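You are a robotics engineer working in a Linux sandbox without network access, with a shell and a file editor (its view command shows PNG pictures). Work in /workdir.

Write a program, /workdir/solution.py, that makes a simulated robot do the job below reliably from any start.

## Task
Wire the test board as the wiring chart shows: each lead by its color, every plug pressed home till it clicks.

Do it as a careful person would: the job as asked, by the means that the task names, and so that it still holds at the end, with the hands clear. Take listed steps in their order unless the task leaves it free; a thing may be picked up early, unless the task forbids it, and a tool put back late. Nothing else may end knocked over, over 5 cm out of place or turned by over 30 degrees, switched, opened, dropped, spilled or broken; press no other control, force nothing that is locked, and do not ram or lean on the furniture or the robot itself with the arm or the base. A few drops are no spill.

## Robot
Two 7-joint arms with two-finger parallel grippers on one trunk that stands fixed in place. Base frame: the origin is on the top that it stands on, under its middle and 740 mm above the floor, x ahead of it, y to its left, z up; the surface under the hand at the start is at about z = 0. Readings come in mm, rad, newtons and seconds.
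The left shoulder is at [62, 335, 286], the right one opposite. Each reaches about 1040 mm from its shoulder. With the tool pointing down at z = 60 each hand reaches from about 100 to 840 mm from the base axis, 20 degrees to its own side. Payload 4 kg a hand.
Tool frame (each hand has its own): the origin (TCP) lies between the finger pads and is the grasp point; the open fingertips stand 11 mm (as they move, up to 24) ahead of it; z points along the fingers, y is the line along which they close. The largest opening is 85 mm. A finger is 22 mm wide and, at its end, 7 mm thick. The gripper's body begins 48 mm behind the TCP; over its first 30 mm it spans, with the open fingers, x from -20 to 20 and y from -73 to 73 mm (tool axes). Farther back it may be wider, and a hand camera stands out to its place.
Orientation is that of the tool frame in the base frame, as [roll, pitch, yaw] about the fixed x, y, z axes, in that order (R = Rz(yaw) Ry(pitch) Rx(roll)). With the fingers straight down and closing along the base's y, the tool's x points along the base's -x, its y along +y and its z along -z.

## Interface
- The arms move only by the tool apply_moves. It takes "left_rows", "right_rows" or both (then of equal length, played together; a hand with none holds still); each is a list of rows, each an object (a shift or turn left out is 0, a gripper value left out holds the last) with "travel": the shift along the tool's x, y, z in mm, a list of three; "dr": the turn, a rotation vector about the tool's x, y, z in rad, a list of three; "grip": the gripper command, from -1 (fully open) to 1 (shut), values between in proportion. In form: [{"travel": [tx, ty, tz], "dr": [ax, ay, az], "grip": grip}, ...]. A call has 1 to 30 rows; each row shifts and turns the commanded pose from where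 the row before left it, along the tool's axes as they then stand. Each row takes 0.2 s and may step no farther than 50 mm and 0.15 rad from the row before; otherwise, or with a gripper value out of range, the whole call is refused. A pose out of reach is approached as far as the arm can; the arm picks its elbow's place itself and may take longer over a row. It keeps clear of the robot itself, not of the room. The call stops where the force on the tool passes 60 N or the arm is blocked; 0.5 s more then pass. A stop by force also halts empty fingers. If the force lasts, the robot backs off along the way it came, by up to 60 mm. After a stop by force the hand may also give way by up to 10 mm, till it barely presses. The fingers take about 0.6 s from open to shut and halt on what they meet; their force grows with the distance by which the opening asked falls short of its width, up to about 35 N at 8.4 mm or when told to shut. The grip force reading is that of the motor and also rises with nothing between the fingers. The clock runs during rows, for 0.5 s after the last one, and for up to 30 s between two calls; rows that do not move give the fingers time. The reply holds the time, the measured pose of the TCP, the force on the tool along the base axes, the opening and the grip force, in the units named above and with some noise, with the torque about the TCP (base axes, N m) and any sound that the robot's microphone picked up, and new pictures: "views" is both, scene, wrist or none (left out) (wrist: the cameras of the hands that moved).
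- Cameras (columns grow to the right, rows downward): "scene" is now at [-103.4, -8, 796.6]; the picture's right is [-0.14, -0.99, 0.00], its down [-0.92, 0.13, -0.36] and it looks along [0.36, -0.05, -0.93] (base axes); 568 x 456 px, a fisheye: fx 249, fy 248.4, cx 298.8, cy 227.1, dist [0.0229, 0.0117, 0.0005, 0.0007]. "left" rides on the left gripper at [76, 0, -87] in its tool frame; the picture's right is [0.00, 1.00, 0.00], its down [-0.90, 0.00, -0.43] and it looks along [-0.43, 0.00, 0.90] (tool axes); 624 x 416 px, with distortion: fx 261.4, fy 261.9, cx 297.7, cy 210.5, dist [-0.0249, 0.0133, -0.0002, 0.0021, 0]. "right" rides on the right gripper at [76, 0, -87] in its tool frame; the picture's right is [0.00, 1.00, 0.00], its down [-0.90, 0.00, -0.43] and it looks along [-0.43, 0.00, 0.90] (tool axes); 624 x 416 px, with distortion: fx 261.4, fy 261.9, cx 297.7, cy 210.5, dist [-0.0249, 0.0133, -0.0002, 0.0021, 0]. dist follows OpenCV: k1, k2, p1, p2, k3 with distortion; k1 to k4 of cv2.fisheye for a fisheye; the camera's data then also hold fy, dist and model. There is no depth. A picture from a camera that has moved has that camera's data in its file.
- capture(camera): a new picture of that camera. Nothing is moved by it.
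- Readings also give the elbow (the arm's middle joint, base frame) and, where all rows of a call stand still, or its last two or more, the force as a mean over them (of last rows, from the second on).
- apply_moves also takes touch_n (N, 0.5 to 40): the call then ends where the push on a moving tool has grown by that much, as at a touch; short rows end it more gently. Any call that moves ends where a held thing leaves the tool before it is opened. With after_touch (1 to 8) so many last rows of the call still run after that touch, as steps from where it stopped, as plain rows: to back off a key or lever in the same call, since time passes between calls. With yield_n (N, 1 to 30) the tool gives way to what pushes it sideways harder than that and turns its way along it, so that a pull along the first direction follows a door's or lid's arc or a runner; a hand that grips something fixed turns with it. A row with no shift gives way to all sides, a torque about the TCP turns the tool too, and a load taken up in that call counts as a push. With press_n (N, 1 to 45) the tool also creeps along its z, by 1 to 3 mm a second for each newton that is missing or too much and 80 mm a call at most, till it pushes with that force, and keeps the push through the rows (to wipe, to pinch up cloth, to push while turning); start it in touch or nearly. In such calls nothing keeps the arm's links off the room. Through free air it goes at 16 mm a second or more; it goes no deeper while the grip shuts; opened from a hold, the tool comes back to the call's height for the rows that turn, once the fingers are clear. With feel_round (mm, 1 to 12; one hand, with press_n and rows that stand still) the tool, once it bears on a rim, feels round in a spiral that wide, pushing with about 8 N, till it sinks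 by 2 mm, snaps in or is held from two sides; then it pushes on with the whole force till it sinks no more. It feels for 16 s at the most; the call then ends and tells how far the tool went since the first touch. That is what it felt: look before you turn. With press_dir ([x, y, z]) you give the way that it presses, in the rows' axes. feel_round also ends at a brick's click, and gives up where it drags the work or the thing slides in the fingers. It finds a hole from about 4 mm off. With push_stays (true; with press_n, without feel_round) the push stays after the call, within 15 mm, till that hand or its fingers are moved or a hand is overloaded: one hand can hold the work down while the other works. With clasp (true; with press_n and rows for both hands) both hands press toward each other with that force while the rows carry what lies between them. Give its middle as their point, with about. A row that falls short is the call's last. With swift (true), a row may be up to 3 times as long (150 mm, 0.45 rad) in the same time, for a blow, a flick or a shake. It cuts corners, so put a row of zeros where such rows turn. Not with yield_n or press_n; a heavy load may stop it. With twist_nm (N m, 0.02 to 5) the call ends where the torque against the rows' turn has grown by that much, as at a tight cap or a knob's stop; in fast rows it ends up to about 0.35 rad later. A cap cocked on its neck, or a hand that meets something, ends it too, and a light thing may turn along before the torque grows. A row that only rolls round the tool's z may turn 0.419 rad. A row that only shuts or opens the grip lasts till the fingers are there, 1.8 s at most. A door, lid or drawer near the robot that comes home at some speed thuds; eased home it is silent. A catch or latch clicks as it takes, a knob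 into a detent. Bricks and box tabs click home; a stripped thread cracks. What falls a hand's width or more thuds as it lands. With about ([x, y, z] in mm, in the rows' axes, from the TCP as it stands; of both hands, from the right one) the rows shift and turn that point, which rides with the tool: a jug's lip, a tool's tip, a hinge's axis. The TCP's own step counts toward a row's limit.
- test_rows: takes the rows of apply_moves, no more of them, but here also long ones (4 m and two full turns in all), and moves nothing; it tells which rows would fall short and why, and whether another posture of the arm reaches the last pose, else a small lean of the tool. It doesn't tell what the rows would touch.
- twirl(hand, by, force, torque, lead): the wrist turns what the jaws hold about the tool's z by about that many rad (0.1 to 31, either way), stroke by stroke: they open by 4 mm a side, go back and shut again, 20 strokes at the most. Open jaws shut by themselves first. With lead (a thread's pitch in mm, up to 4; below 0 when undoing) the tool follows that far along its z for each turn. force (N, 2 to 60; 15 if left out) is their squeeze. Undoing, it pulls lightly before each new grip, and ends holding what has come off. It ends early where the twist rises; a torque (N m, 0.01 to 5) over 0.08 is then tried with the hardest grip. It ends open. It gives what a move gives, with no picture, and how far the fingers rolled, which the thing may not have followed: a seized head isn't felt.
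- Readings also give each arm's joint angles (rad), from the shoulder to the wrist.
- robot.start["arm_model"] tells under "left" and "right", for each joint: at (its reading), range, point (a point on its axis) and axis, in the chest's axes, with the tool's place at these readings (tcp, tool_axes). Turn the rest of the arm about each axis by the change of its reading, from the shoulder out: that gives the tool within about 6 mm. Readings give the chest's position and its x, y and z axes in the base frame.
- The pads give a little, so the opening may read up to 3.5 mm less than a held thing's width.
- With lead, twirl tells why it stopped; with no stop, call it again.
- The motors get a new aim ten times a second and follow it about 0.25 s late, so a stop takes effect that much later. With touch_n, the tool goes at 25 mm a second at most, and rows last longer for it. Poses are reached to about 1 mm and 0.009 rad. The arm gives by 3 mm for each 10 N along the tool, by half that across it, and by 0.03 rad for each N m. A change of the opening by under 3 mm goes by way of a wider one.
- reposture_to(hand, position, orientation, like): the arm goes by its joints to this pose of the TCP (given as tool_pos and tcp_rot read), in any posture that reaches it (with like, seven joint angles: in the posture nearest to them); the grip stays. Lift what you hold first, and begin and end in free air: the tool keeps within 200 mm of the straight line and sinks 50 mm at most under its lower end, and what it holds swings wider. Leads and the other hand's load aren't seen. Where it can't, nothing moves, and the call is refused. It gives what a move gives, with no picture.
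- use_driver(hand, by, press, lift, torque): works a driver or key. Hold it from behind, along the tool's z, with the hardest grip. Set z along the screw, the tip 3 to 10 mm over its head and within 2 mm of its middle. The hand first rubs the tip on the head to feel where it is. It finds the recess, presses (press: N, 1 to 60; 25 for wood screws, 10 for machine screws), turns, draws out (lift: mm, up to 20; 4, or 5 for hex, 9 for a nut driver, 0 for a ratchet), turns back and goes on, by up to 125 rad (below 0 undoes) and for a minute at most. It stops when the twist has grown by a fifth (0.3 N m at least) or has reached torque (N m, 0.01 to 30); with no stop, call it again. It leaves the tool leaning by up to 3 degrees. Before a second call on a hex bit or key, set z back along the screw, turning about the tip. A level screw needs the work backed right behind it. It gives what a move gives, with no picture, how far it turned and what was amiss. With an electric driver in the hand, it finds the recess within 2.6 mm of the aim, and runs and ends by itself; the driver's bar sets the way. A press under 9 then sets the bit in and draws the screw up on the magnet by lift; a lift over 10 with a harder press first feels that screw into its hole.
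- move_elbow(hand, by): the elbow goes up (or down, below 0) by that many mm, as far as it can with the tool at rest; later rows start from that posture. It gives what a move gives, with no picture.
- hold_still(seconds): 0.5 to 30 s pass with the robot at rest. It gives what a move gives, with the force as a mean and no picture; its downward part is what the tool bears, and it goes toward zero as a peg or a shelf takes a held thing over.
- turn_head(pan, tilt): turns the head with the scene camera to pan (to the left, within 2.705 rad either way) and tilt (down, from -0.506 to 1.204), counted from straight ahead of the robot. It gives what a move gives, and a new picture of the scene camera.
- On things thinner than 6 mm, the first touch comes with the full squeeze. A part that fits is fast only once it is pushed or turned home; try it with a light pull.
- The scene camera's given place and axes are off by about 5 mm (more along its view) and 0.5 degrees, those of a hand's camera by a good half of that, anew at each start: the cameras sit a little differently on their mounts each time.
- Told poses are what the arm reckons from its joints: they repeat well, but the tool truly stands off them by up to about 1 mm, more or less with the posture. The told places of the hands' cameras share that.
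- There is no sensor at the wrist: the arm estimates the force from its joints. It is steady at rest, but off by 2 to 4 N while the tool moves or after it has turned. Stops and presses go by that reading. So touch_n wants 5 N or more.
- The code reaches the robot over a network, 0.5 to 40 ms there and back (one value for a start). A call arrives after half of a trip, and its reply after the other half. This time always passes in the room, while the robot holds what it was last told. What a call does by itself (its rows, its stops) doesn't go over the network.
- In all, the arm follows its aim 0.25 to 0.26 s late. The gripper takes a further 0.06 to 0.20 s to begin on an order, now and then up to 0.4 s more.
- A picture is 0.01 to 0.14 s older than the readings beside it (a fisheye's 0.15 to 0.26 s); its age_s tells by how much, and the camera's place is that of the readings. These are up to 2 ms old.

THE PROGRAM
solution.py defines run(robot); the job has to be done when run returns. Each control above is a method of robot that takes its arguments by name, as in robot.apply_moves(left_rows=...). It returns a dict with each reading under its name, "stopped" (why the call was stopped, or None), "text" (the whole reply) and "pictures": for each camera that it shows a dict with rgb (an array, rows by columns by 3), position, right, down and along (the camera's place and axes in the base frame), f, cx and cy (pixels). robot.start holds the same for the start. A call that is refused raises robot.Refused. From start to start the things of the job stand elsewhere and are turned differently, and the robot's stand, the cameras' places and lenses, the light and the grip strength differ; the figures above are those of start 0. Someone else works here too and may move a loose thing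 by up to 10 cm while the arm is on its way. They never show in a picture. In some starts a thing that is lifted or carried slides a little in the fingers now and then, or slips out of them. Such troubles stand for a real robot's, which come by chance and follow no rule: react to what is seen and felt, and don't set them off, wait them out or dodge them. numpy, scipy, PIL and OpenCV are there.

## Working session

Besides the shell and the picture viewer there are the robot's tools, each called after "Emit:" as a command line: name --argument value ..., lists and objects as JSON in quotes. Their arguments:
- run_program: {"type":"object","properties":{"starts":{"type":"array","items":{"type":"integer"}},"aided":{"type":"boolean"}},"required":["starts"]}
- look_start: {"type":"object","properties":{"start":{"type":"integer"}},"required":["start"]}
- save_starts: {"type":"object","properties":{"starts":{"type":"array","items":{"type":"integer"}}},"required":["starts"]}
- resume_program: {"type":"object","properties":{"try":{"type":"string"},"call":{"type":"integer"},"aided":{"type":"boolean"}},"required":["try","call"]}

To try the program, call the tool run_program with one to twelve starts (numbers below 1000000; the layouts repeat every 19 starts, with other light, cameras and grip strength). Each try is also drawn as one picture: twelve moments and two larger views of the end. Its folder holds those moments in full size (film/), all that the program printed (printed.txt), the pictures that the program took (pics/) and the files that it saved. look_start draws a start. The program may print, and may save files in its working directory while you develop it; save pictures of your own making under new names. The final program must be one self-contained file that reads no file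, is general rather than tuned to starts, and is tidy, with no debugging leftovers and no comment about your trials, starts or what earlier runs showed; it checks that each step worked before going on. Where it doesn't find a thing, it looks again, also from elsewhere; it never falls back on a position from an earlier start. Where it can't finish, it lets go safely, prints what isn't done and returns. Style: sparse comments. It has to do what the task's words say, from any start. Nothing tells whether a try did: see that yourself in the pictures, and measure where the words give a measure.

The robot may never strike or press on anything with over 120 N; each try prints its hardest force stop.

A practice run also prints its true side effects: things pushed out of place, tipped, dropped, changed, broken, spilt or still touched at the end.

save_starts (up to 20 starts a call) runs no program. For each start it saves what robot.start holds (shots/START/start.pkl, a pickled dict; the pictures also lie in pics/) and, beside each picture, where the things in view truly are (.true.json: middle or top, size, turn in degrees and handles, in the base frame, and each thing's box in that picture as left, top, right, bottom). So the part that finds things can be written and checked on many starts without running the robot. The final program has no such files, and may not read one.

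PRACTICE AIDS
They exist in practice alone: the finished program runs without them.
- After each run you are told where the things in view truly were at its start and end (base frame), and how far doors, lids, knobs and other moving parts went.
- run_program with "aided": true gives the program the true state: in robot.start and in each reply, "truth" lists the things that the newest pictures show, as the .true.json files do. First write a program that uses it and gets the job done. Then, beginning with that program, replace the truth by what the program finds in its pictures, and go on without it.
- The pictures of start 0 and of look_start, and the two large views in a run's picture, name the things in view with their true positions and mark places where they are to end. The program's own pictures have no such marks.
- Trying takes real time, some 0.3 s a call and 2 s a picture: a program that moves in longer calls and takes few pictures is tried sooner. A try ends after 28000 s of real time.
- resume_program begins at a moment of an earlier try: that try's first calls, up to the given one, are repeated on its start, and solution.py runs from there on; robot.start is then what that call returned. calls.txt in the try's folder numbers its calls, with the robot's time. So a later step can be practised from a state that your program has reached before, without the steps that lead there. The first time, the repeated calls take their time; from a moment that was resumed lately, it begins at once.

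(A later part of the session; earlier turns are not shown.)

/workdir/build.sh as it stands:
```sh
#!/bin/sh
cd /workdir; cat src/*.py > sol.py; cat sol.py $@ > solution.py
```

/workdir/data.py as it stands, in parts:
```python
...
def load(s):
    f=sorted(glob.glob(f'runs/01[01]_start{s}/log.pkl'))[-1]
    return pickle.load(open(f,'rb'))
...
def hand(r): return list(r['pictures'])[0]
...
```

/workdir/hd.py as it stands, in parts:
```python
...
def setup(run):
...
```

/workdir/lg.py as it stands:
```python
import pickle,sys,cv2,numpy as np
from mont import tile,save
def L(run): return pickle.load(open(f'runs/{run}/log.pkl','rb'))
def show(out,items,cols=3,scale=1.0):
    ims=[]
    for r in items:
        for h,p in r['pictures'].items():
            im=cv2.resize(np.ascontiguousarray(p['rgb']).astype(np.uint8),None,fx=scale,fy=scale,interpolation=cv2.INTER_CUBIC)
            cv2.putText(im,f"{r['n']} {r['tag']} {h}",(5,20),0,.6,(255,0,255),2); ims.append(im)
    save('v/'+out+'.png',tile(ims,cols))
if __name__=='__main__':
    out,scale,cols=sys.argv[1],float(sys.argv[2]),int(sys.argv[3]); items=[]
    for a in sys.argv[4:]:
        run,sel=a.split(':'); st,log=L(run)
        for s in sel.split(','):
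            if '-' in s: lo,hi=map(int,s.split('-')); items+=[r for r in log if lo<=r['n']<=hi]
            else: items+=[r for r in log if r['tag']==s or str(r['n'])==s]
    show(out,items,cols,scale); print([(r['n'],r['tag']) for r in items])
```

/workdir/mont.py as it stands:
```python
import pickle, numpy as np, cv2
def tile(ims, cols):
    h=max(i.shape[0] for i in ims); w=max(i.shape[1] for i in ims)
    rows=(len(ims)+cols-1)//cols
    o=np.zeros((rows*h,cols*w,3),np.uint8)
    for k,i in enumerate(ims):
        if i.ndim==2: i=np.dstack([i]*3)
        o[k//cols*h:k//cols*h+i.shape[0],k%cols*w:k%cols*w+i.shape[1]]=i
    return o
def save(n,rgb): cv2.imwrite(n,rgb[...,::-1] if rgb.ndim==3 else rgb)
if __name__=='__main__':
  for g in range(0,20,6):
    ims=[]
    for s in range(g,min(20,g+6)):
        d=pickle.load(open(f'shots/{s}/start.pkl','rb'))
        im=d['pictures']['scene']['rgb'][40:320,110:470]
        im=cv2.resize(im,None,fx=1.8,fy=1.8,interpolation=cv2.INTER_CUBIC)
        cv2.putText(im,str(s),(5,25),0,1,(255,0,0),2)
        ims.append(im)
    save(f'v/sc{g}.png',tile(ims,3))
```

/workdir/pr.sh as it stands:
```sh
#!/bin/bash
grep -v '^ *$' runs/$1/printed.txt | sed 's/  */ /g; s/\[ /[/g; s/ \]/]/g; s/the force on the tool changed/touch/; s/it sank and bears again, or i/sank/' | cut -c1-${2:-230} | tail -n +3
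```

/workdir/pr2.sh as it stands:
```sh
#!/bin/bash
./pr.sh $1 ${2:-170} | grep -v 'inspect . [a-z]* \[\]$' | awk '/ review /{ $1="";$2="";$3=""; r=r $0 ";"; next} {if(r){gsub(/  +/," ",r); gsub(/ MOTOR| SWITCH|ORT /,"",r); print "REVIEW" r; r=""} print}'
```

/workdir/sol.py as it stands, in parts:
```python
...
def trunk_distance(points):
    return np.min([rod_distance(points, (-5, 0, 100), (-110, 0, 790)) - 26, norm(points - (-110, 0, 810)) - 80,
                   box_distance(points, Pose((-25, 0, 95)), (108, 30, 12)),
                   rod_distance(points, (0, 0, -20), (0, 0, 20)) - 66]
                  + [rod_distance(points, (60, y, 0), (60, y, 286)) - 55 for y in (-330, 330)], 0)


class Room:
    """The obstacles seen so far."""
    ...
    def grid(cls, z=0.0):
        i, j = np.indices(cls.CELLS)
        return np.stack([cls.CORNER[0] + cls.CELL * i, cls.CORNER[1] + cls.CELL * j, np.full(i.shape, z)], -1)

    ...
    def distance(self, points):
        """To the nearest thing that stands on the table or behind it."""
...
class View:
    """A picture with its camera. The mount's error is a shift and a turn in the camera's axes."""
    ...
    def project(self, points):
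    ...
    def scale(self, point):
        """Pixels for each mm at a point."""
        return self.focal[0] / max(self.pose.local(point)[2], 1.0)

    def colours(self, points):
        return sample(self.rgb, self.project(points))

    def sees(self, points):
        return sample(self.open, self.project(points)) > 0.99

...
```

View /workdir/v/a.png

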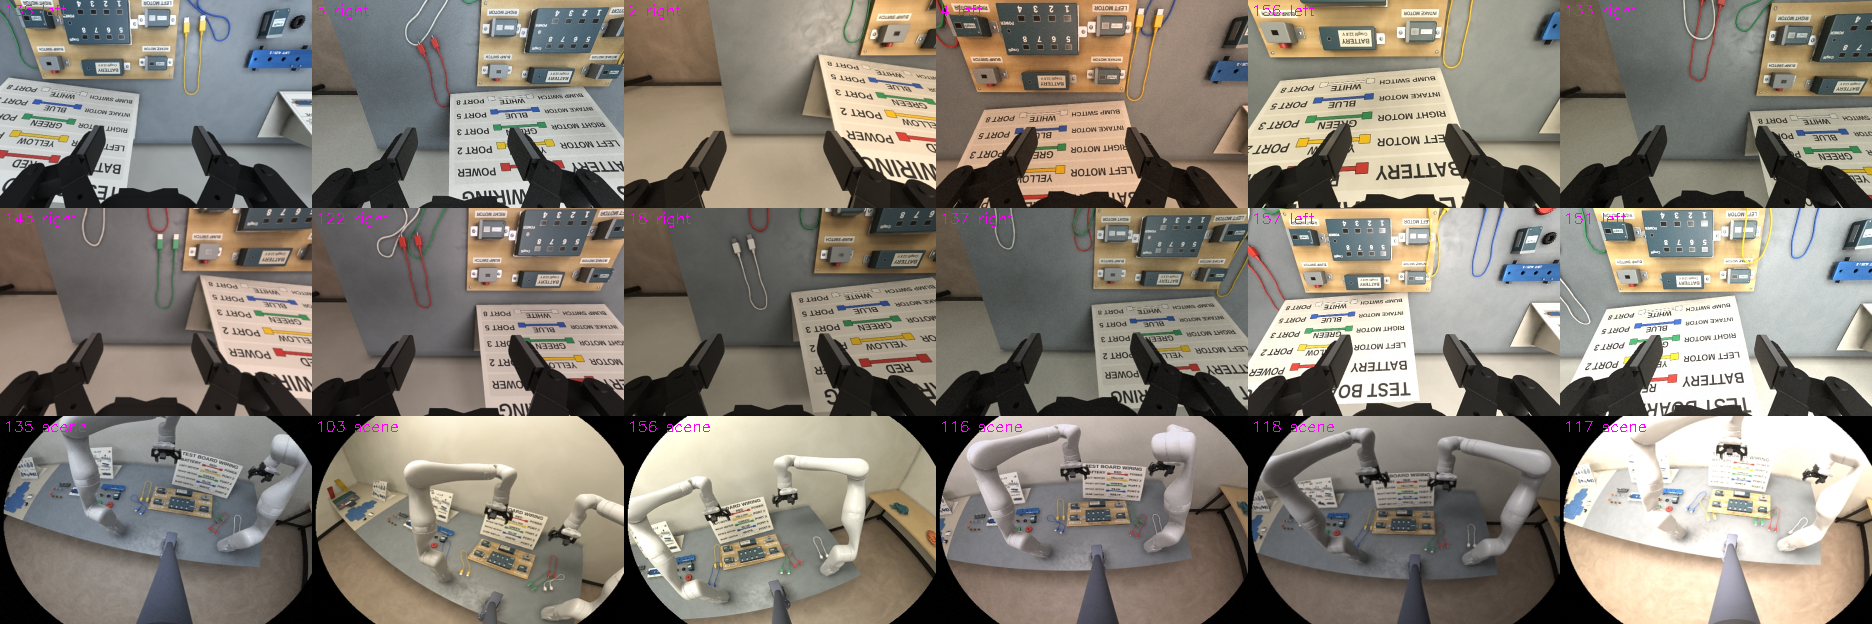

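```bash
cd /workdir && cat > t21.py <<'EOF'
from hd import *
import glob
def cast(p,job):
    v=View(p); G=Room.grid()[::2,::2].reshape(-1,3); G=G[(G[:,0]>60)&(G[:,0]<560)&(abs(G[:,1]+0)<450)]; G=G[(job.room.distance(G)>25)&(trunk_distance(G)>30)]
    G=G[v.sees(G)&(v.project(G)[:,1]<(230 if not v.fisheye else 999))]
    if len(G)<100: return None
    c=v.colours(G); L_=np.log(c+1); return np.median(L_[:,0]-L_[:,2])*100,np.median((L_[:,0]+L_[:,2])/2-L_[:,1])*100,np.median(c[:,1])
for f in sorted(x for p in sys.argv[1:] for x in glob.glob(f'runs/{p}*/log.pkl')):
    run=f.split('/')[1]
    if run.endswith('t29'): continue
    job,log,V=setup(run); o=run[9:]
    for h in ('scene','left','right'):
        a=[cast(r['pictures'][h],job) for r in [job.link.robot.start]+log if h in r['pictures']]; a=np.array([x for x in a if x])
        o+=f' | {h[0]} {a[0,0]:.0f} {np.percentile(a[1:,0],[5,50,95]).astype(int) if len(a)>5 else a[1:,0].astype(int)} {a[0,2]:.0f} {np.percentile(a[1:,2],[5,50,95]).astype(int) if len(a)>5 else a[1:,2].astype(int)}'
    print(' '.join(o.split()))
EOF
python3 t21.py 018 017
```

```text
0 | s -3 [-3 -3] 121 [122 117] | l -2 [-1 -1 0] 166 [148 158 173] | r -1 [-2 -1 -1] 129 [110 132 153]
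11 | s -7 [-7 -7] 125 [124 122] | l -7 [-7 -6 -5] 156 [144 155 174] | r -7 [-7 -7 -6] 133 [109 140 161]
13 | s 10 [10 10] 123 [123 124] | l 11 [ 8 10 11] 147 [134 144 159] | r 13 [11 12 13] 135 [111 144 167]
15 | s 4 [4 3] 147 [146 146] | l 3 [1 2 2] 153 [139 151 169] | r 1 [0 0 1] 132 [122 144 168]
16 | s -3 [-2 -2] 133 [133 127] | l -2 [-3 -2 -1] 162 [139 152 171] | r -5 [-5 -5 -4] 121 [113 138 162]
17 | s 8 [7 7] 104 [109 112] | l -5 [-7 -6 -5] 165 [131 146 164] | r 4 [2 3 4] 124 [103 129 152]
18 | s -2 [-2 -2] 96 [94 93] | l 2 [1 2 3] 118 [107 120 135] | r 4 [3 4 4] 87 [ 74 88 109]
21 | s 1 [0 0] 96 [98 99] | l 1 [1 1 2] 145 [126 139 158] | r 0 [0 0 1] 131 [106 131 152]
24 | s 5 [4 4] 130 [128 125] | l -2 [-2 -2 -1] 152 [134 148 164] | r -1 [-2 -1 0] 107 [ 94 121 142]
26 | s 0 [0 0] 94 [97 98] | l -3 [-2 -1 0] 133 [122 137 165] | r 0 [0 1 2] 118 [110 128 151]
4 | s -4 [-4 -4] 111 [107 105] | l 26 [24 25 26] 128 [114 128 141] | r 1 [0 0 1] 122 [102 134 155]
9 | s -1 [0 0] 139 [137 129] | l -4 [-4 -3 -3] 170 [136 160 179] | r 10 [ 8 9 10] 151 [110 143 164]
19 | s 1 [0 0] 96 [ 98 100] | l 2 [1 2 3] 142 [121 135 155] | r -3 [-4 -3 -1] 117 [107 127 148]
20 | s 4 [4 4] 103 [101 96] | l 5 [4 5 5] 123 [109 124 138] | r -1 [-1 0 0] 121 [ 94 128 148]
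22 | s -4 [-4 -4] 116 [120 123] | l -0 [0 0 0] 141 [111 125 138] | r -3 [-3 -2 -1] 122 [106 127 156]
23 | s -7 [-6 -7] 110 [109 108] | l -4 [-4 -3 -2] 110 [132 146 159] | r -4 [-4 -3 -3] 110 [105 125 150]
25 | s -3 [-3 -3] 108 [110 111] | l -2 [-2 -1 -1] 156 [121 143 159] | r 0 [-1 0 0] 148 [116 147 167]
27 | s -3 [-3 -3] 110 [111 112] | l -13 [-14 -13 -12] 133 [117 132 146] | r -45 [-45 -44 -43] 112 [103 128 147]
28 | s 5 [4 4] 118 [119 117] | l -9 [-9 -8 -7] 127 [110 123 140] | r -13 [-13 -13 -12] 158 [122 163 182]
31 | s -5 [-5 -5] 115 [119 122] | l -13 [-12 -11 -10] 123 [121 135 154] | r -7 [-7 -6 -5] 124 [113 135 154]
33 | s -12 [-12 -12] 120 [120 117] | l -8 [-8 -7 -6] 114 [105 116 127] | r -12 [-12 -11 -10] 128 [107 135 150]
44 | s 1 [0 0] 128 [130 132] | l 0 [0 0 1] 177 [144 166 188] | r -4 [-7 -6 -5] 159 [107 144 162]
45 | s -2 [-2 -2] 103 [106 109] | l -2 [-2 -1 -1] 134 [122 139 148] | r 3 [2 3 3] 132 [101 137 154]
```

```bash
cd /workdir && cat > t20.py <<'EOF'
from hd import *
import glob
rows=[];ims=[]
for f in sorted(glob.glob('shots/*/start.pkl'),key=lambda f:int(f.split('/')[1])):
    st=pickle.load(open(f,'rb')); s=int(f.split('/')[1])
    for h,p in st['pictures'].items():
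        v=View(p); G=Room.grid()[::2,::2].reshape(-1,3); G=G[(G[:,0]>80)&(G[:,0]<520)&(abs(G[:,1]+50)<480)]
        v.rgb=np.float32(p['rgb'])
        c=v.colours(G[v.sees(G)]); c=c[c.min(1)>0.6*np.median(c)]; L_=np.log(c+1); ch=np.c_[L_[:,0]-L_[:,1],L_[:,2]-L_[:,1]]
        m=np.median(ch[ch[:,0]-ch[:,1]<=np.percentile(ch[:,0]-ch[:,1],60)],0)
        g=v.rgb.mean(2); sm=cv2.GaussianBlur(g,(0,0),2); d=abs(g-sm); ok=(sm>.7*np.median(c))&(sm<250)
        g1=cv2.GaussianBlur(g,(0,0),.5); gr=lambda a:np.hypot(cv2.Sobel(a,cv2.CV_32F,1,0,ksize=1),cv2.Sobel(a,cv2.CV_32F,0,1,ksize=1))
        rows.append((s,h,100*(m[0]-m[1]),50*(m[0]+m[1]),np.median(c[:,1]),np.percentile(d[ok],35)*10,100*np.percentile(gr(g1),99.5)/np.percentile(gr(sm),99.5),np.percentile(g[150:400,150:450],2),p['rgb']))
pick=[]
for R in ([r for r in rows if r[1]!='scene'],[r for r in rows if r[1]=='scene']):
    a=np.array([r[2:8] for r in R]); print(np.percentile(a,[0,2,25,50,75,98,100],axis=0).T.round())
    z=(a-np.median(a,0))/(1.48*np.median(abs(a-np.median(a,0)),0))
    for r,zz in zip(R,z):
        if abs(zz).max()>float(sys.argv[1]): print(r[:2],np.round(r[2:8]),abs(zz).argmax()); pick.append(r)
for r in pick:
    im=cv2.resize(np.uint8(r[-1]),(312,208),interpolation=cv2.INTER_AREA); cv2.putText(im,f'{r[0]} {r[1]}',(3,15),0,.5,(255,0,255),1); ims.append(im)
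save('v/a.png',tile(ims,6))
EOF
python3 t20.py 3.3
```

```text
[[-16. -13.  -6.  -2.   3.  13.  25.]
 [ -4.  -4.  -3.  -2.  -1.   1.   2.]
 [ 88.  99. 125. 138. 154. 178. 194.]
 [  4.   5.   8.  10.  13.  16.  18.]
 [170. 180. 218. 243. 265. 297. 301.]
 [ 16.  18.  25.  28.  32.  38.  46.]]
(4, 'left') [ 25.   1. 126.  16. 253.  23.] 0
(151, 'left') [ -2.  -2. 194.  18. 270.  46.] 5
[[-16. -12.  -7.  -3.   2.   9.  10.]
 [ -4.  -4.  -3.  -2.  -1.   1.   2.]
 [ 85.  90. 109. 119. 130. 147. 229.]
 [  5.   5.   7.   9.  10.  14.  15.]
 [188. 194. 207. 225. 238. 258. 267.]
 [ 27.  33.  52.  60.  65.  82. 137.]]
(117, 'scene') [  3.  -1. 229.   9. 205. 137.] 2
```

Emit:
save_starts --starts '[160,161,162,163,164,165,166,167,168,169,170,171,172,173,174,175,176,177,178,179]'

```text
shots/160: start.pkl, pics/000_scene.true.json, pics/000_right.true.json, pics/000_left.true.json
shots/161: start.pkl, pics/000_scene.true.json, pics/000_right.true.json, pics/000_left.true.json
shots/162: start.pkl, pics/000_scene.true.json, pics/000_right.true.json, pics/000_left.true.json
shots/163: start.pkl, pics/000_scene.true.json, pics/000_right.true.json, pics/000_left.true.json
shots/164: start.pkl, pics/000_scene.true.json, pics/000_right.true.json, pics/000_left.true.json
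shots/165: start.pkl, pics/000_scene.true.json, pics/000_right.true.json, pics/000_left.true.json
shots/166: start.pkl, pics/000_scene.true.json, pics/000_right.true.json, pics/000_left.true.json
shots/167: start.pkl, pics/000_scene.true.json, pics/000_right.true.json, pics/000_left.true.json
shots/168: start.pkl, pics/000_scene.true.json, pics/000_right.true.json, pics/000_left.true.json
shots/169: start.pkl, pics/000_scene.true.json, pics/000_right.true.json, pics/000_left.true.json
shots/170: start.pkl, pics/000_scene.true.json, pics/000_right.true.json, pics/000_left.true.json
shots/171: start.pkl, pics/000_scene.true.json, pics/000_right.true.json, pics/000_left.true.json
shots/172: start.pkl, pics/000_scene.true.json, pics/000_right.true.json, pics/000_left.true.json
shots/173: start.pkl, pics/000_scene.true.json, pics/000_right.true.json, pics/000_left.true.json
shots/174: start.pkl, pics/000_scene.true.json, pics/000_right.true.json, pics/000_left.true.json
shots/175: start.pkl, pics/000_scene.true.json, pics/000_right.true.json, pics/000_left.true.json
shots/176: start.pkl, pics/000_scene.true.json, pics/000_right.true.json, pics/000_left.true.json
shots/177: start.pkl, pics/000_scene.true.json, pics/000_right.true.json, pics/000_left.true.json
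shots/178: start.pkl, pics/000_scene.true.json, pics/000_right.true.json, pics/000_left.true.json
shots/179: start.pkl, pics/000_scene.true.json, pics/000_right.true.json, pics/000_left.true.json
```

Emit:
save_starts --starts '[180,181,182,183,184,185,186,187,188,189,190,191,192,193,194,195,196,197,198,199]'

```text
shots/180: start.pkl, pics/000_scene.true.json, pics/000_right.true.json, pics/000_left.true.json
shots/181: start.pkl, pics/000_scene.true.json, pics/000_right.true.json, pics/000_left.true.json
shots/182: start.pkl, pics/000_scene.true.json, pics/000_right.true.json, pics/000_left.true.json
shots/183: start.pkl, pics/000_scene.true.json, pics/000_right.true.json, pics/000_left.true.json
shots/184: start.pkl, pics/000_scene.true.json, pics/000_right.true.json, pics/000_left.true.json
shots/185: start.pkl, pics/000_scene.true.json, pics/000_right.true.json, pics/000_left.true.json
shots/186: start.pkl, pics/000_scene.true.json, pics/000_right.true.json, pics/000_left.true.json
shots/187: start.pkl, pics/000_scene.true.json, pics/000_right.true.json, pics/000_left.true.json
shots/188: start.pkl, pics/000_scene.true.json, pics/000_right.true.json, pics/000_left.true.json
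shots/189: start.pkl, pics/000_scene.true.json, pics/000_right.true.json, pics/000_left.true.json
shots/190: start.pkl, pics/000_scene.true.json, pics/000_right.true.json, pics/000_left.true.json
shots/191: start.pkl, pics/000_scene.true.json, pics/000_right.true.json, pics/000_left.true.json
shots/192: start.pkl, pics/000_scene.true.json, pics/000_right.true.json, pics/000_left.true.json
shots/193: start.pkl, pics/000_scene.true.json, pics/000_right.true.json, pics/000_left.true.json
shots/194: start.pkl, pics/000_scene.true.json, pics/000_right.true.json, pics/000_left.true.json
shots/195: start.pkl, pics/000_scene.true.json, pics/000_right.true.json, pics/000_left.true.json
shots/196: start.pkl, pics/000_scene.true.json, pics/000_right.true.json, pics/000_left.true.json
shots/197: start.pkl, pics/000_scene.true.json, pics/000_right.true.json, pics/000_left.true.json
shots/198: start.pkl, pics/000_scene.true.json, pics/000_right.true.json, pics/000_left.true.json
shots/199: start.pkl, pics/000_scene.true.json, pics/000_right.true.json, pics/000_left.true.json
```

Emit:
save_starts --starts '[60,61,62,63,64,65,66,67,68,69,70,71,72,73,74,75,76,77,78,79]'

```text
shots/60: start.pkl, pics/000_scene.true.json, pics/000_right.true.json, pics/000_left.true.json
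shots/61: start.pkl, pics/000_scene.true.json, pics/000_right.true.json, pics/000_left.true.json
shots/62: start.pkl, pics/000_scene.true.json, pics/000_right.true.json, pics/000_left.true.json
shots/63: start.pkl, pics/000_scene.true.json, pics/000_right.true.json, pics/000_left.true.json
shots/64: start.pkl, pics/000_scene.true.json, pics/000_right.true.json, pics/000_left.true.json
shots/65: start.pkl, pics/000_scene.true.json, pics/000_right.true.json, pics/000_left.true.json
shots/66: start.pkl, pics/000_scene.true.json, pics/000_right.true.json, pics/000_left.true.json
shots/67: start.pkl, pics/000_scene.true.json, pics/000_right.true.json, pics/000_left.true.json
shots/68: start.pkl, pics/000_scene.true.json, pics/000_right.true.json, pics/000_left.true.json
shots/69: start.pkl, pics/000_scene.true.json, pics/000_right.true.json, pics/000_left.true.json
shots/70: start.pkl, pics/000_scene.true.json, pics/000_right.true.json, pics/000_left.true.json
shots/71: start.pkl, pics/000_scene.true.json, pics/000_right.true.json, pics/000_left.true.json
shots/72: start.pkl, pics/000_scene.true.json, pics/000_right.true.json, pics/000_left.true.json
shots/73: start.pkl, pics/000_scene.true.json, pics/000_right.true.json, pics/000_left.true.json
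shots/74: start.pkl, pics/000_scene.true.json, pics/000_right.true.json, pics/000_left.true.json
shots/75: start.pkl, pics/000_scene.true.json, pics/000_right.true.json, pics/000_left.true.json
shots/76: start.pkl, pics/000_scene.true.json, pics/000_right.true.json, pics/000_left.true.json
shots/77: start.pkl, pics/000_scene.true.json, pics/000_right.true.json, pics/000_left.true.json
shots/78: start.pkl, pics/000_scene.true.json, pics/000_right.true.json, pics/000_left.true.json
shots/79: start.pkl, pics/000_scene.true.json, pics/000_right.true.json, pics/000_left.true.json
```

Emit:
save_starts --starts '[80,81,82,83,84,85,86,87,88,89,90,91,92,93,94,95,96,97,98,99]'

```text
shots/80: start.pkl, pics/000_scene.true.json, pics/000_right.true.json, pics/000_left.true.json
shots/81: start.pkl, pics/000_scene.true.json, pics/000_right.true.json, pics/000_left.true.json
shots/82: start.pkl, pics/000_scene.true.json, pics/000_right.true.json, pics/000_left.true.json
shots/83: start.pkl, pics/000_scene.true.json, pics/000_right.true.json, pics/000_left.true.json
shots/84: start.pkl, pics/000_scene.true.json, pics/000_right.true.json, pics/000_left.true.json
shots/85: start.pkl, pics/000_scene.true.json, pics/000_right.true.json, pics/000_left.true.json
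shots/86: start.pkl, pics/000_scene.true.json, pics/000_right.true.json, pics/000_left.true.json
shots/87: start.pkl, pics/000_scene.true.json, pics/000_right.true.json, pics/000_left.true.json
shots/88: start.pkl, pics/000_scene.true.json, pics/000_right.true.json, pics/000_left.true.json
shots/89: start.pkl, pics/000_scene.true.json, pics/000_right.true.json, pics/000_left.true.json
shots/90: start.pkl, pics/000_scene.true.json, pics/000_right.true.json, pics/000_left.true.json
shots/91: start.pkl, pics/000_scene.true.json, pics/000_right.true.json, pics/000_left.true.json
shots/92: start.pkl, pics/000_scene.true.json, pics/000_right.true.json, pics/000_left.true.json
shots/93: start.pkl, pics/000_scene.true.json, pics/000_right.true.json, pics/000_left.true.json
shots/94: start.pkl, pics/000_scene.true.json, pics/000_right.true.json, pics/000_left.true.json
shots/95: start.pkl, pics/000_scene.true.json, pics/000_right.true.json, pics/000_left.true.json
shots/96: start.pkl, pics/000_scene.true.json, pics/000_right.true.json, pics/000_left.true.json
shots/97: start.pkl, pics/000_scene.true.json, pics/000_right.true.json, pics/000_left.true.json
shots/98: start.pkl, pics/000_scene.true.json, pics/000_right.true.json, pics/000_left.true.json
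shots/99: start.pkl, pics/000_scene.true.json, pics/000_right.true.json, pics/000_left.true.json
```

```bash
cd /workdir && python3 t20.py 3.6
```

```text
[[-27. -16.  -6.  -2.   3.  13.  25.]
 [ -6.  -4.  -3.  -2.  -1.   1.   2.]
 [ 88. 101. 125. 136. 151. 179. 209.]
 [  4.   5.   8.  10.  13.  16.  18.]
 [170. 182. 220. 244. 268. 306. 342.]
 [ 12.  18.  25.  28.  31.  37.  46.]]
(4, 'left') [ 25.   1. 126.  16. 253.  23.] 0
(94, 'left') [-27.  -5. 209.  11. 279.  37.] 0
[[-18. -17.  -7.  -3.   2.  10.  11.]
 [ -7.  -4.  -3.  -2.  -1.   1.   2.]
 [ 84.  89. 110. 119. 129. 148. 229.]
 [  5.   5.   7.   9.  11.  14.  15.]
 [188. 192. 210. 226. 239. 264. 267.]
 [ 27.  33.  50.  60.  66.  86. 137.]]
(117, 'scene') [  3.  -1. 229.   9. 205. 137.] 2
```

View /workdir/v/a.png

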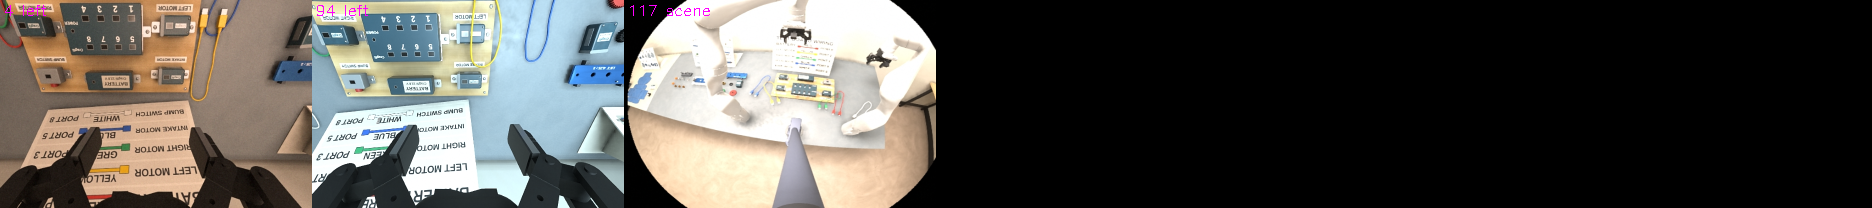

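```bash
cd /workdir && ./pr.sh 018_start20 200 | awk '/SEATED.*LEFT/{p=1} /no loose/{if(p)exit} p' | cut -c1-150; ./pr.sh 018_start31 200 | awk '/#444/{p=1} /no loose/{if(p)exit} p' | cut -c1-150;  ./pr2.sh 018_start44 | grep REVIEW; grep -m1 review runs/018_start44/printed.txt; python3 - <<'EOF'
from hd import *
for run,c,lo,hi in (('018_start20','yellow',425,470),('018_start31','blue',445,490)):
    st,log=L(run); print({(tuple(t['centre']),t['tilt']) for r in log if lo<r['n']<hi for t in r['truth'] if t['name']==c+' plug'})
EOF
```

```text
[855 #432] SEATED ('LEFT MOTOR', 'yellow')
[860 #435] inspect l yellow []
[864 #437] inspect l yellow []
[908 #460] search yellow [[350.0, 116.0, 26.0], [328.0, 205.0, 8.0]]
[924 #466] inspect l yellow []
[928 #468] inspect l yellow ['0.34 [339.2 121.3 48.9] h100 [0.2 -0. 1.]']
[932 #470] inspect l yellow []
[935 #472] inspect l yellow []
[939 #474] inspect l yellow ['0.43 [345.2 117.1 36.8] h123 [0. -0.4 0.9]']
[945 #476] inspect l yellow ['0.38 [349.6 111.7 32.5] h132 [-0.6 -0.3 0.7]']
[866 #444] laid [359.6 360. 11.7] -60.92886618237371 16.1
The blue lead: its plug had to be moved to where a hand can take it.
[876 #451] inspect l blue []
[884 #453] inspect l blue ['0.63 [395.1 340.3 19.] h-80 [-0.2 0.5 0.8]']
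[890 #455] inspect l blue ['0.36 [395.2 340.1 18.4] h-80 [-0.1 0.5 0.9]']
[897 #458] inspect l blue []
[904 #461] inspect l blue ['0.35 [393. 339.7 25.9] h-98 [-0.5 -0.3 0.8]']
[908 #464] inspect l blue ['0.29 [395.3 341.3 23.5] h115 [0.7 0.4 0.6]']
[952 #487] search blue [[394.0, 345.0, 9.0], [376.0, 150.0, 37.0], [347.0, 152.0, 48.0], [474.0, 236.0, 8.0]]
[967 #492] inspect l blue []
[972 #495] inspect l blue ['0.42 [395.2 340.4 16.5] h-77 [-0.1 0.3 1.]']
[978 #498] inspect l blue ['0.35 [394.5 342.3 20.8] h-77 [-0. 0.5 0.9]']
[984 #501] inspect l blue []
[987 #503] inspect l blue []
[990 #505] inspect l blue []
[995 #508] inspect l blue []
[1002 #511] inspect l blue ['0.40 [394.1 342.3 22.7] h-98 [0. -0.3 1.]']
[1005 #513] inspect l blue []
[1008 #515] inspect l blue ['0.38 [393.5 344.9 26.5] h-125 [-0.1 0.4 0.9]']
[1014 #518] inspect l blue ['0.29 [394.8 343.7 25.1] h-97 [-0.2 -0.1 1.]']
REVIEW BATTERY 0.63 1.3; POWER 0.89 -0.5; P2 0.72 1.5; LEFT 0.95 0.6; RIGHT 0.78 0.4; P3 0.93 0.0; P5 0.69 2.3; INTAKE 0.80 2.0; P8 0.79 -0.5; BUMP 0.07 -0.9;
REVIEW BATTERY 0.35 0.8; POWER 0.74 1.2; P2 0.71 0.0; LEFT 0.87 0.0; RIGHT 0.85 1.2; P3 0.94 0.0; P5 0.42 9.1; INTAKE 0.88 -1.0; P8 0.78 -0.6; BUMP 0.52 2.0;
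[1180 #620] review BATTERY 0.63 1.3
{((315.0, 117.0, 56.0), 1), ((351.0, 110.0, 30.0), 52)}
{((393.0, 344.0, 23.0), 31), ((356.0, 143.0, 58.0), 10)}
```

```bash
cd /workdir && cat > cr.py <<'EOF'
from hd import *
# cr.py cols half_mm RUN:x,y,z:n,n ...
ims=[]; half=float(sys.argv[2])
for a in sys.argv[3:]:
    run,p,ns=a.split(':'); job,log,V=setup(run); p=np.array(p.split(','),float)
    for r in log:
        if not any(int(s.split('-')[0])<=r['n']<=int(s.split('-')[-1]) for s in ns.split(',')): continue
        v=V(r); px=v.project(p); S=130/(half*v.scale(p))
        im=cv2.warpAffine(np.uint8(r['pictures'][hand(r)]['rgb']),np.array([[S,0,130-S*px[0]],[0,S,130-S*px[1]]]),(260,260),flags=cv2.INTER_CUBIC)
        cv2.putText(im,f"{run[9:]} {r['n']}",(3,15),0,.5,(255,0,255),1); ims.append(im)
save('v/a.png',tile(ims,int(sys.argv[1])))
EOF
python3 cr.py 6 60 018_start20:351,110,30:466-476 018_start31:393,344,23:451-464 018_start44:320,-220,49:612-620 018_start44:255,-10,53:1074-1082
```

```text
(no output)
```

View /workdir/v/a.png

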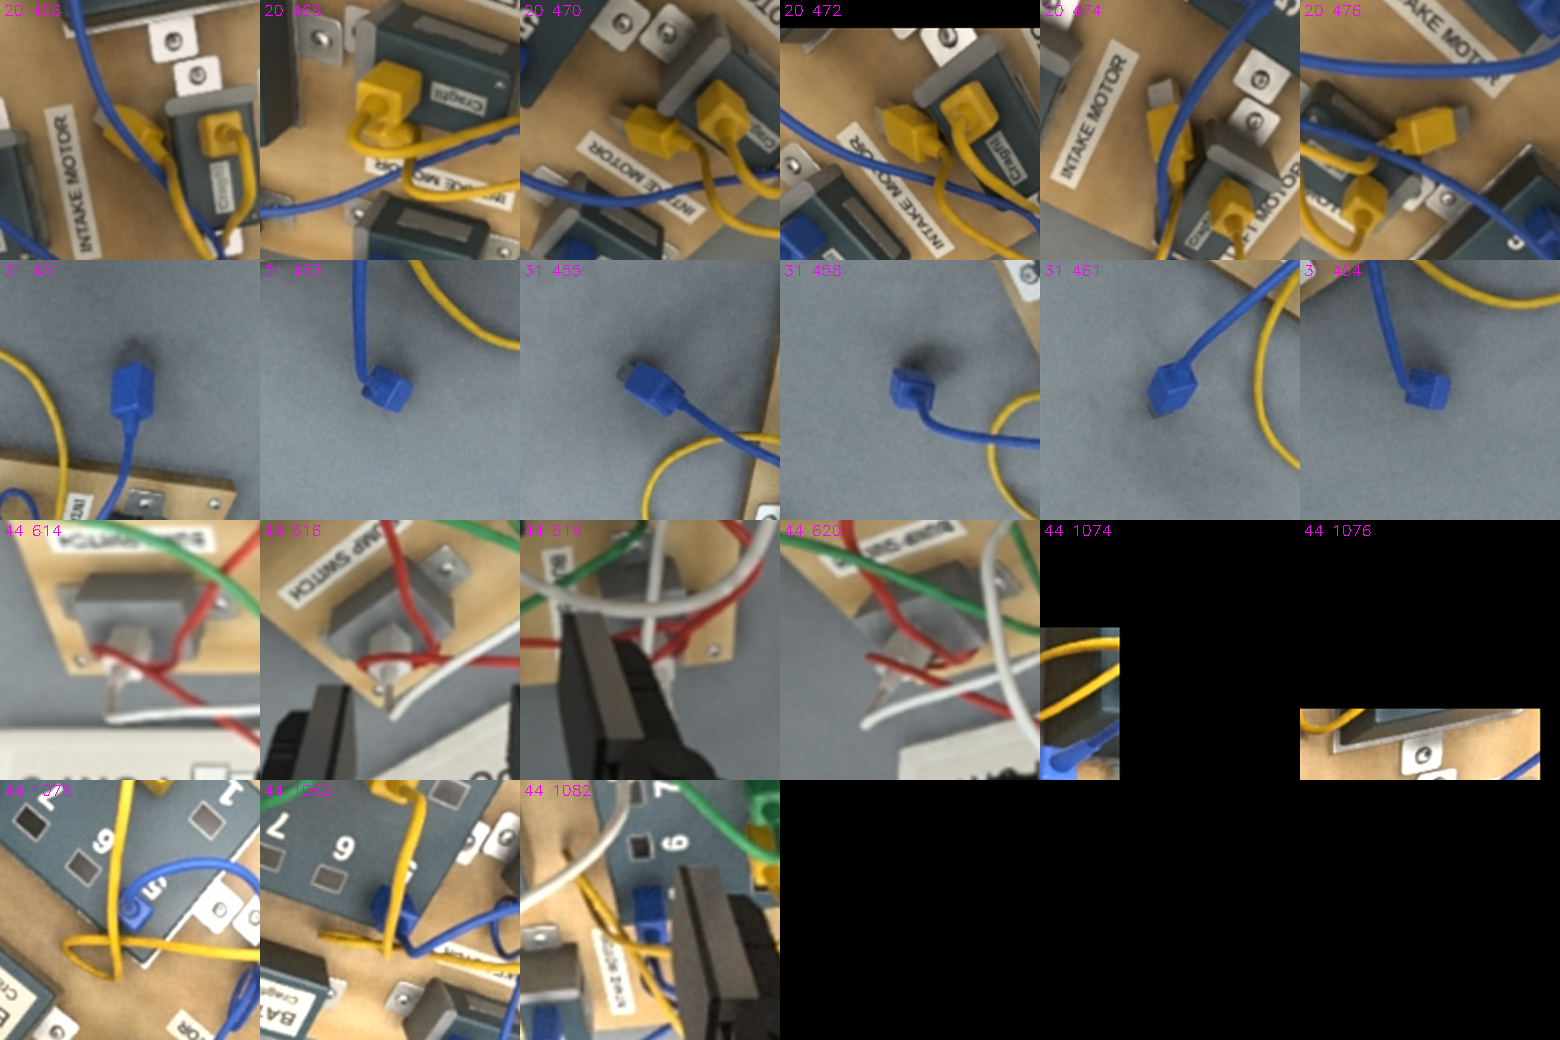

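```bash
cd /workdir && grep -B1 -A1 "didn't close on the plug in" runs/018_start20/printed.txt runs/018_start44/printed.txt | cut -c1-110; sed -n 548,572p runs/018_start20/calls.txt | tr '\n' ';'; cat > e5.py <<'EOF'
import numpy as np
def run(robot):
    for h in ('left','right'): print({k:v for k,v in robot.start.items() if k.startswith(h) and 'joint' not in k and 'elbow' not in k})
    h=min(('left','right'),key=lambda h:robot.start[h+'_tool_pos'][2])
    robot.capture(camera=h)
    r=robot.apply_moves(**{h+'_rows':[{'grip':1},{},{}]},views='wrist'); print(r[h+'_finger_gap'],r[h+'_wrist_force'])
EOF
```

```text
runs/018_start20/printed.txt-The yellow lead: no loose plug of it is to be seen.
runs/018_start20/printed.txt:The yellow lead: the fingers didn't close on the plug in LEFT MOTOR.
runs/018_start20/printed.txt-[1137 #571] inspect r green []
--
runs/018_start20/printed.txt-The yellow lead: no loose plug of it is to be seen.
runs/018_start20/printed.txt:The yellow lead: the fingers didn't close on the plug in LEFT MOTOR.
runs/018_start20/printed.txt-[1556 #782] inspect l yellow []
--
runs/018_start44/printed.txt-The white lead: no loose plug of it is to be seen.
runs/018_start44/printed.txt:The white lead: the fingers didn't close on the plug in PORT 8.
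runs/018_start44/printed.txt-[1624 #820] inspect r white []
--
runs/018_start44/printed.txt-The white lead: no loose plug of it is to be seen.
runs/018_start44/printed.txt:The white lead: the fingers didn't close on the plug in PORT 8.
runs/018_start44/printed.txt-[1910 #949] inspect r white []
548 1093.9 s apply_moves;549 1096.7 s reposture_to;550 1098.5 s reposture_to;551 1099.3 s apply_moves;552 1101.1 s apply_moves;553 1102.0 s apply_moves;554 1102.7 s apply_moves;555 1104.3 s apply_moves;556 1105.2 s apply_moves;557 1106.2 s apply_moves;558 1112.3 s reposture_to;559 1113.5 s apply_moves;560 1115.2 s apply_moves;561 1117.1 s apply_moves;562 1119.1 s apply_moves;563 1120.0 s apply_moves;564 1120.9 s apply_moves;565 1122.5 s apply_moves;566 1124.4 s apply_moves;567 1127.7 s reposture_to;568 1131.0 s reposture_to;569 1134.2 s reposture_to;570 1136.6 s reposture_to;571 1137.3 s apply_moves;572 1140.4 s reposture_to;
```

```bash
cd /workdir && cp e5.py solution.py; sed -n 798,816p runs/018_start44/calls.txt | tr '\n' ';'
```

```text
798 1587.3 s apply_moves;799 1589.1 s apply_moves;800 1590.0 s apply_moves;801 1590.7 s apply_moves;802 1592.2 s apply_moves;803 1593.2 s apply_moves;804 1596.0 s reposture_to;805 1598.8 s reposture_to;806 1601.6 s reposture_to;807 1602.5 s apply_moves;808 1604.9 s reposture_to;809 1607.2 s reposture_to;810 1609.5 s reposture_to;811 1610.6 s apply_moves;812 1612.3 s apply_moves;813 1614.1 s apply_moves;814 1615.4 s apply_moves;815 1616.3 s apply_moves;816 1617.2 s apply_moves;
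```

Emit:
resume_program --try "018_start20" --call 561

```text
start 20: the program ran to its end; ended at 1118 s after 2 calls; force stops 0; side effects: wire yellow lead b is still touched; wire yellow lead is still touched; picture: runs/026_start20/film.png
truly, at the start (base frame, mm): red lead middle [469.0, -347.0, 3.0]; red plug middle [357.0, -324.0, 7.0], turned -91.0 degrees; red plug middle [357.0, -366.0, 7.0], turned -91.0 degrees; yellow lead middle [281.0, 112.0, 36.0]; yellow plug middle [189.0, 182.0, 7.0], turned -116.0 degrees; yellow plug middle [205.0, 154.0, 7.0], turned -121.0 degrees; green lead middle [303.0, -240.0, 3.0]; green plug middle [192.0, -217.0, 7.0], turned -60.0 degrees; green plug middle [213.0, -253.0, 7.0], turned -60.0 degrees; blue lead middle [280.0, 256.0, 3.0]; blue plug middle [198.0, 337.0, 7.0], turned -124.0 degrees; blue plug middle [175.0, 302.0, 7.0], turned -124.0 degrees; white lead middle [479.0, -429.0, 3.0]; white plug middle [364.0, -424.0, 7.0], turned -82.0 degrees; white plug middle [370.0, -466.0, 7.0], turned -82.0 degrees; wiring chart middle [608.0, -5.0, 133.0], turned -94.0 degrees
truly, at the end (base frame, mm): red lead middle [420.0, -57.0, 71.0]; yellow lead middle [305.0, 169.0, 58.0]; yellow plug middle [353.0, 110.0, 29.0], turned 61.0 degrees; yellow plug middle [315.0, 117.0, 56.0], turned 91.0 degrees; green lead middle [303.0, -240.0, 3.0]; green plug middle [192.0, -217.0, 7.0], turned -60.0 degrees; green plug middle [213.0, -253.0, 7.0], turned -60.0 degrees; blue lead middle [359.0, 134.0, 83.0]; blue plug middle [355.0, 40.0, 53.0], turned -90.0 degrees; blue plug middle [420.0, 117.0, 56.0], turned 90.0 degrees; white lead middle [420.0, -99.0, 135.0]; wiring chart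 middle [608.0, -5.0, 133.0], turned -94.0 degrees; lift motor middle [325.0, 430.0, 17.0], turned -86.0 degrees; red gear middle [240.0, 455.0, 6.0], turned 97.0 degrees; black pinion middle [320.0, 500.0, 6.0], turned 80.0 degrees; cover plate middle [410.0, 497.0, 20.0], turned -90.0 degrees
{'left_tool_pos': [324.1, 118.3, 78.9], 'left_tcp_rot': [-3.14, 0.122, 0.007], 'left_wrist_force': [-0.2, 0.5, 4.4], 'left_mean force': [-0.61, 0.02, 4.64], 'left_moment': [-0.08, -0.14, 0.03], 'left_finger_gap': 17.6, 'left_grip_force': 9.4}
{'right_tool_pos': [199.7, -630.0, 320.3], 'right_tcp_rot': [-3.14, -0.004, 0.96], 'right_wrist_force': [-1.3, 1.9, -1.9], 'right_mean force': [-1.43, 2.04, -1.91], 'right_moment': [-0.07, 0.06, -0.05], 'right_finger_gap': 31.9, 'right_grip_force': 0.0}
16.0 [-0.5, -1.2, 4.4]
```

```bash
cd /workdir && ./build.sh dbg.py; ls runs/026_start20/pics; python3 - <<'EOF'
import cv2,glob,numpy as np
from mont import tile,save
ims=[cv2.resize(cv2.imread(f)[170:,160:440,::-1],None,fx=2.5,fy=2.5,interpolation=cv2.INTER_CUBIC) for f in sorted(glob.glob('runs/026_start20/pics/*.png'))]
save('v/a.png',tile(ims,2))
EOF
```

```text
617_left.json
617_left.png
618_left.json
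618_left.png
```

View /workdir/v/a.png

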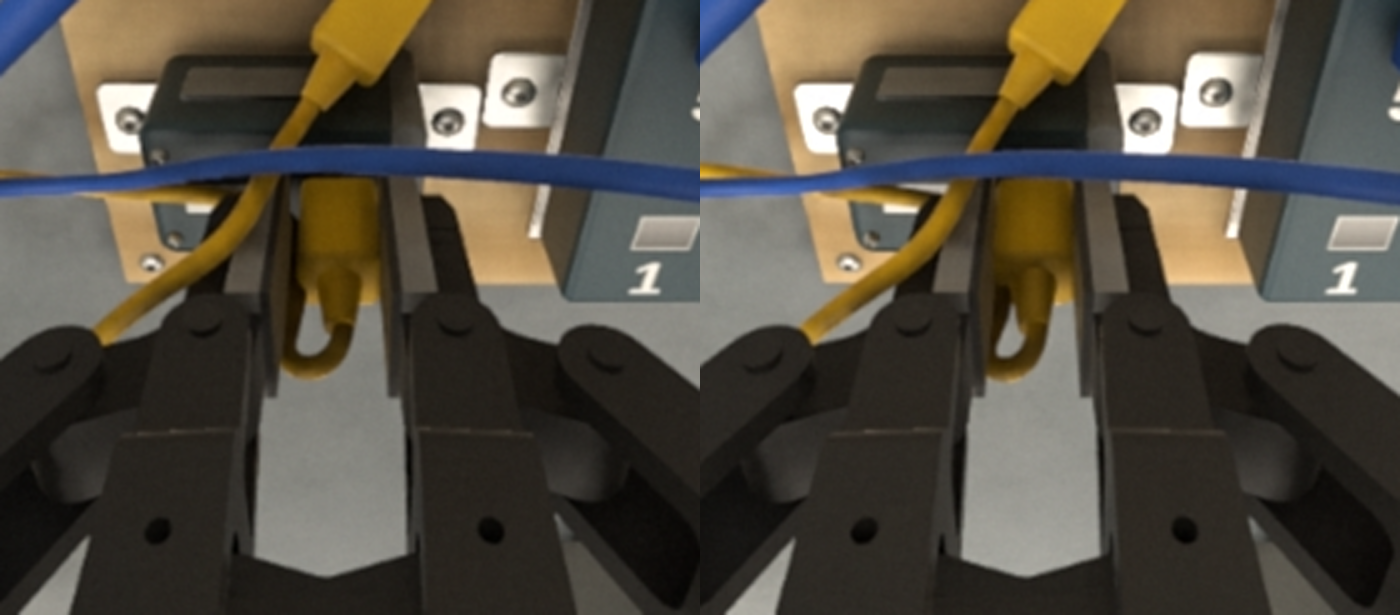

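```bash
cd /workdir && ./pr.sh 018_start31 200 | grep -B7 -A3 '#343' | cut -c1-170;  ./pr.sh 018_start23 200 | grep -B7 -A3 '#636' | cut -c1-170; python3 lg.py a 0.7 4 018_start31:320-350 018_start23:615-640
```

```text
[622 #326] inspect l yellow []
[630 #330] inspect l yellow ['0.95 [142.6 247.7 7.5] h-30 [0.1 -0. 1.]', '0.95 [162.6 284.3 7.3] h-28 [0.1 -0. 1.]']
[630 #330] plans ['LEFT MOTOR l 3.3 (46, 1.3) 32 cr0.5/30', 'LEFT MOTOR l 3.3 (46, 1.3) 32 cr0.4/30']
([0.2 -0.3 0.2] 1.00)[637 #334] hover 0.00 [162.8 284. 7.5] h-28 [0.1 0. 1.] ([161.0, 286.0, 7.0], -29.0, 90)
([-0.1 0.1 -0.1] 1.00)[638 #335] hover 0.00 [162.8 284.1 7.4] h-28 [0.1 -0. 1.] ([161.0, 286.0, 7.0], -29.0, 90)
([-0. 0.1 0.3] 1.00)[640 #337] hover 0.00 [162.7 284.3 7.7] h-28 [0.1 -0. 1.] ([161.0, 286.0, 7.0], -29.0, 90)
[646 #341] held gap 16.1 [-6.3 0. 23.3] 42.5 tilt 89 true [-3.5 0.4 23.4] 90 -119.0
!! [655 #343] reposture_to None pop []
[655 #343] station [-43. 184.7 73.8] 90 w0.0
 [-1.7 4.7 -0.3] 11.1 lag 2.2 [-0.8 4.8 -0.8] 11.9 lag 0.1[666 #351] held gap 16.1 [-7.3 0. 22.1] 0.0 tilt 25 true [-8.7 -0.5 22.8] 26 0.0
[673 #354] held gap 16.1 [-8.1 0. 22.1] 0.0 tilt 0 true [-7.9 -0.2 22.7] 1 89.0
[676 #356] held gap 16.1 [-8.1 0. 22.1] 2.5 tilt 3 true [-7.6 -0.2 22.9] 1 89.0
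[1229 #615] inspect l yellow ['0.96 [260.1 318.3 7.7] h-19 [0. 0.2 1.]', '0.92 [318.5 376.2 8.1] h-85 [-0. -0.2 1.]']
[1229 #615] plans ['LEFT MOTOR l 11.7 (22, 1.3) 32 cr0.0/30', 'LEFT MOTOR l 3.0 (46, 1.3) 32 cr0.0/21']
([-0.5 -0.3 1.1] 0.98)[1237 #619] hover 0.00 [318. 375.9 9.1] h-86 [-0. -0.1 1.] ([318.0, 377.0, 8.0], 94.0, 83)
([0. 0.1 -0.4] 0.99)[1238 #620] hover 0.00 [318.1 376. 8.8] h-86 [-0. -0.1 1.] ([318.0, 377.0, 8.0], 94.0, 83)
([0. -0.3 -0.5] 0.99)[1241 #622] hover 0.00 [318.1 375.7 8.3] h-86 [-0.1 -0.1 1.] ([318.0, 377.0, 8.0], 94.0, 83)
[1246 #626] held gap 16.0 [-5.6 0. 22.8] 37.5 tilt 82 true [-3.8 -0.3 21.4] 84 4.0
[1252 #628] station [-18.6 163. 73.4] 0 w0.3
 [8.9 -1.3 0.8] 14.9 lag 5.9 [12.8 -1. 3.6] 14.7 lag 2.9!! [1265 #636] apply_moves None pop []
[1266 #637] held gap 16.0 [-8.7 0. 20.5] 10.0 tilt 35 true [-7.7 0.7 20.7] 35 90.0
[1276 #640] held gap 16.0 [-8.7 0. 20.5] 7.5 tilt 3 true [-8.1 0.4 20.8] 0 -91.0
[1278 #642] held gap 16.0 [-9.1 0. 20.5] 10.0 tilt 3 true [-8.2 -0.6 20.3] 2 -91.0
[(326, 'inspect'), (330, 'inspect'), (334, 'hover'), (335, 'hover'), (337, 'hover'), (341, 'held'), (615, 'inspect'), (619, 'hover'), (620, 'hover'), (622, 'hover'), (626, 'held'), (637, 'held'), (640, 'held')]
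```

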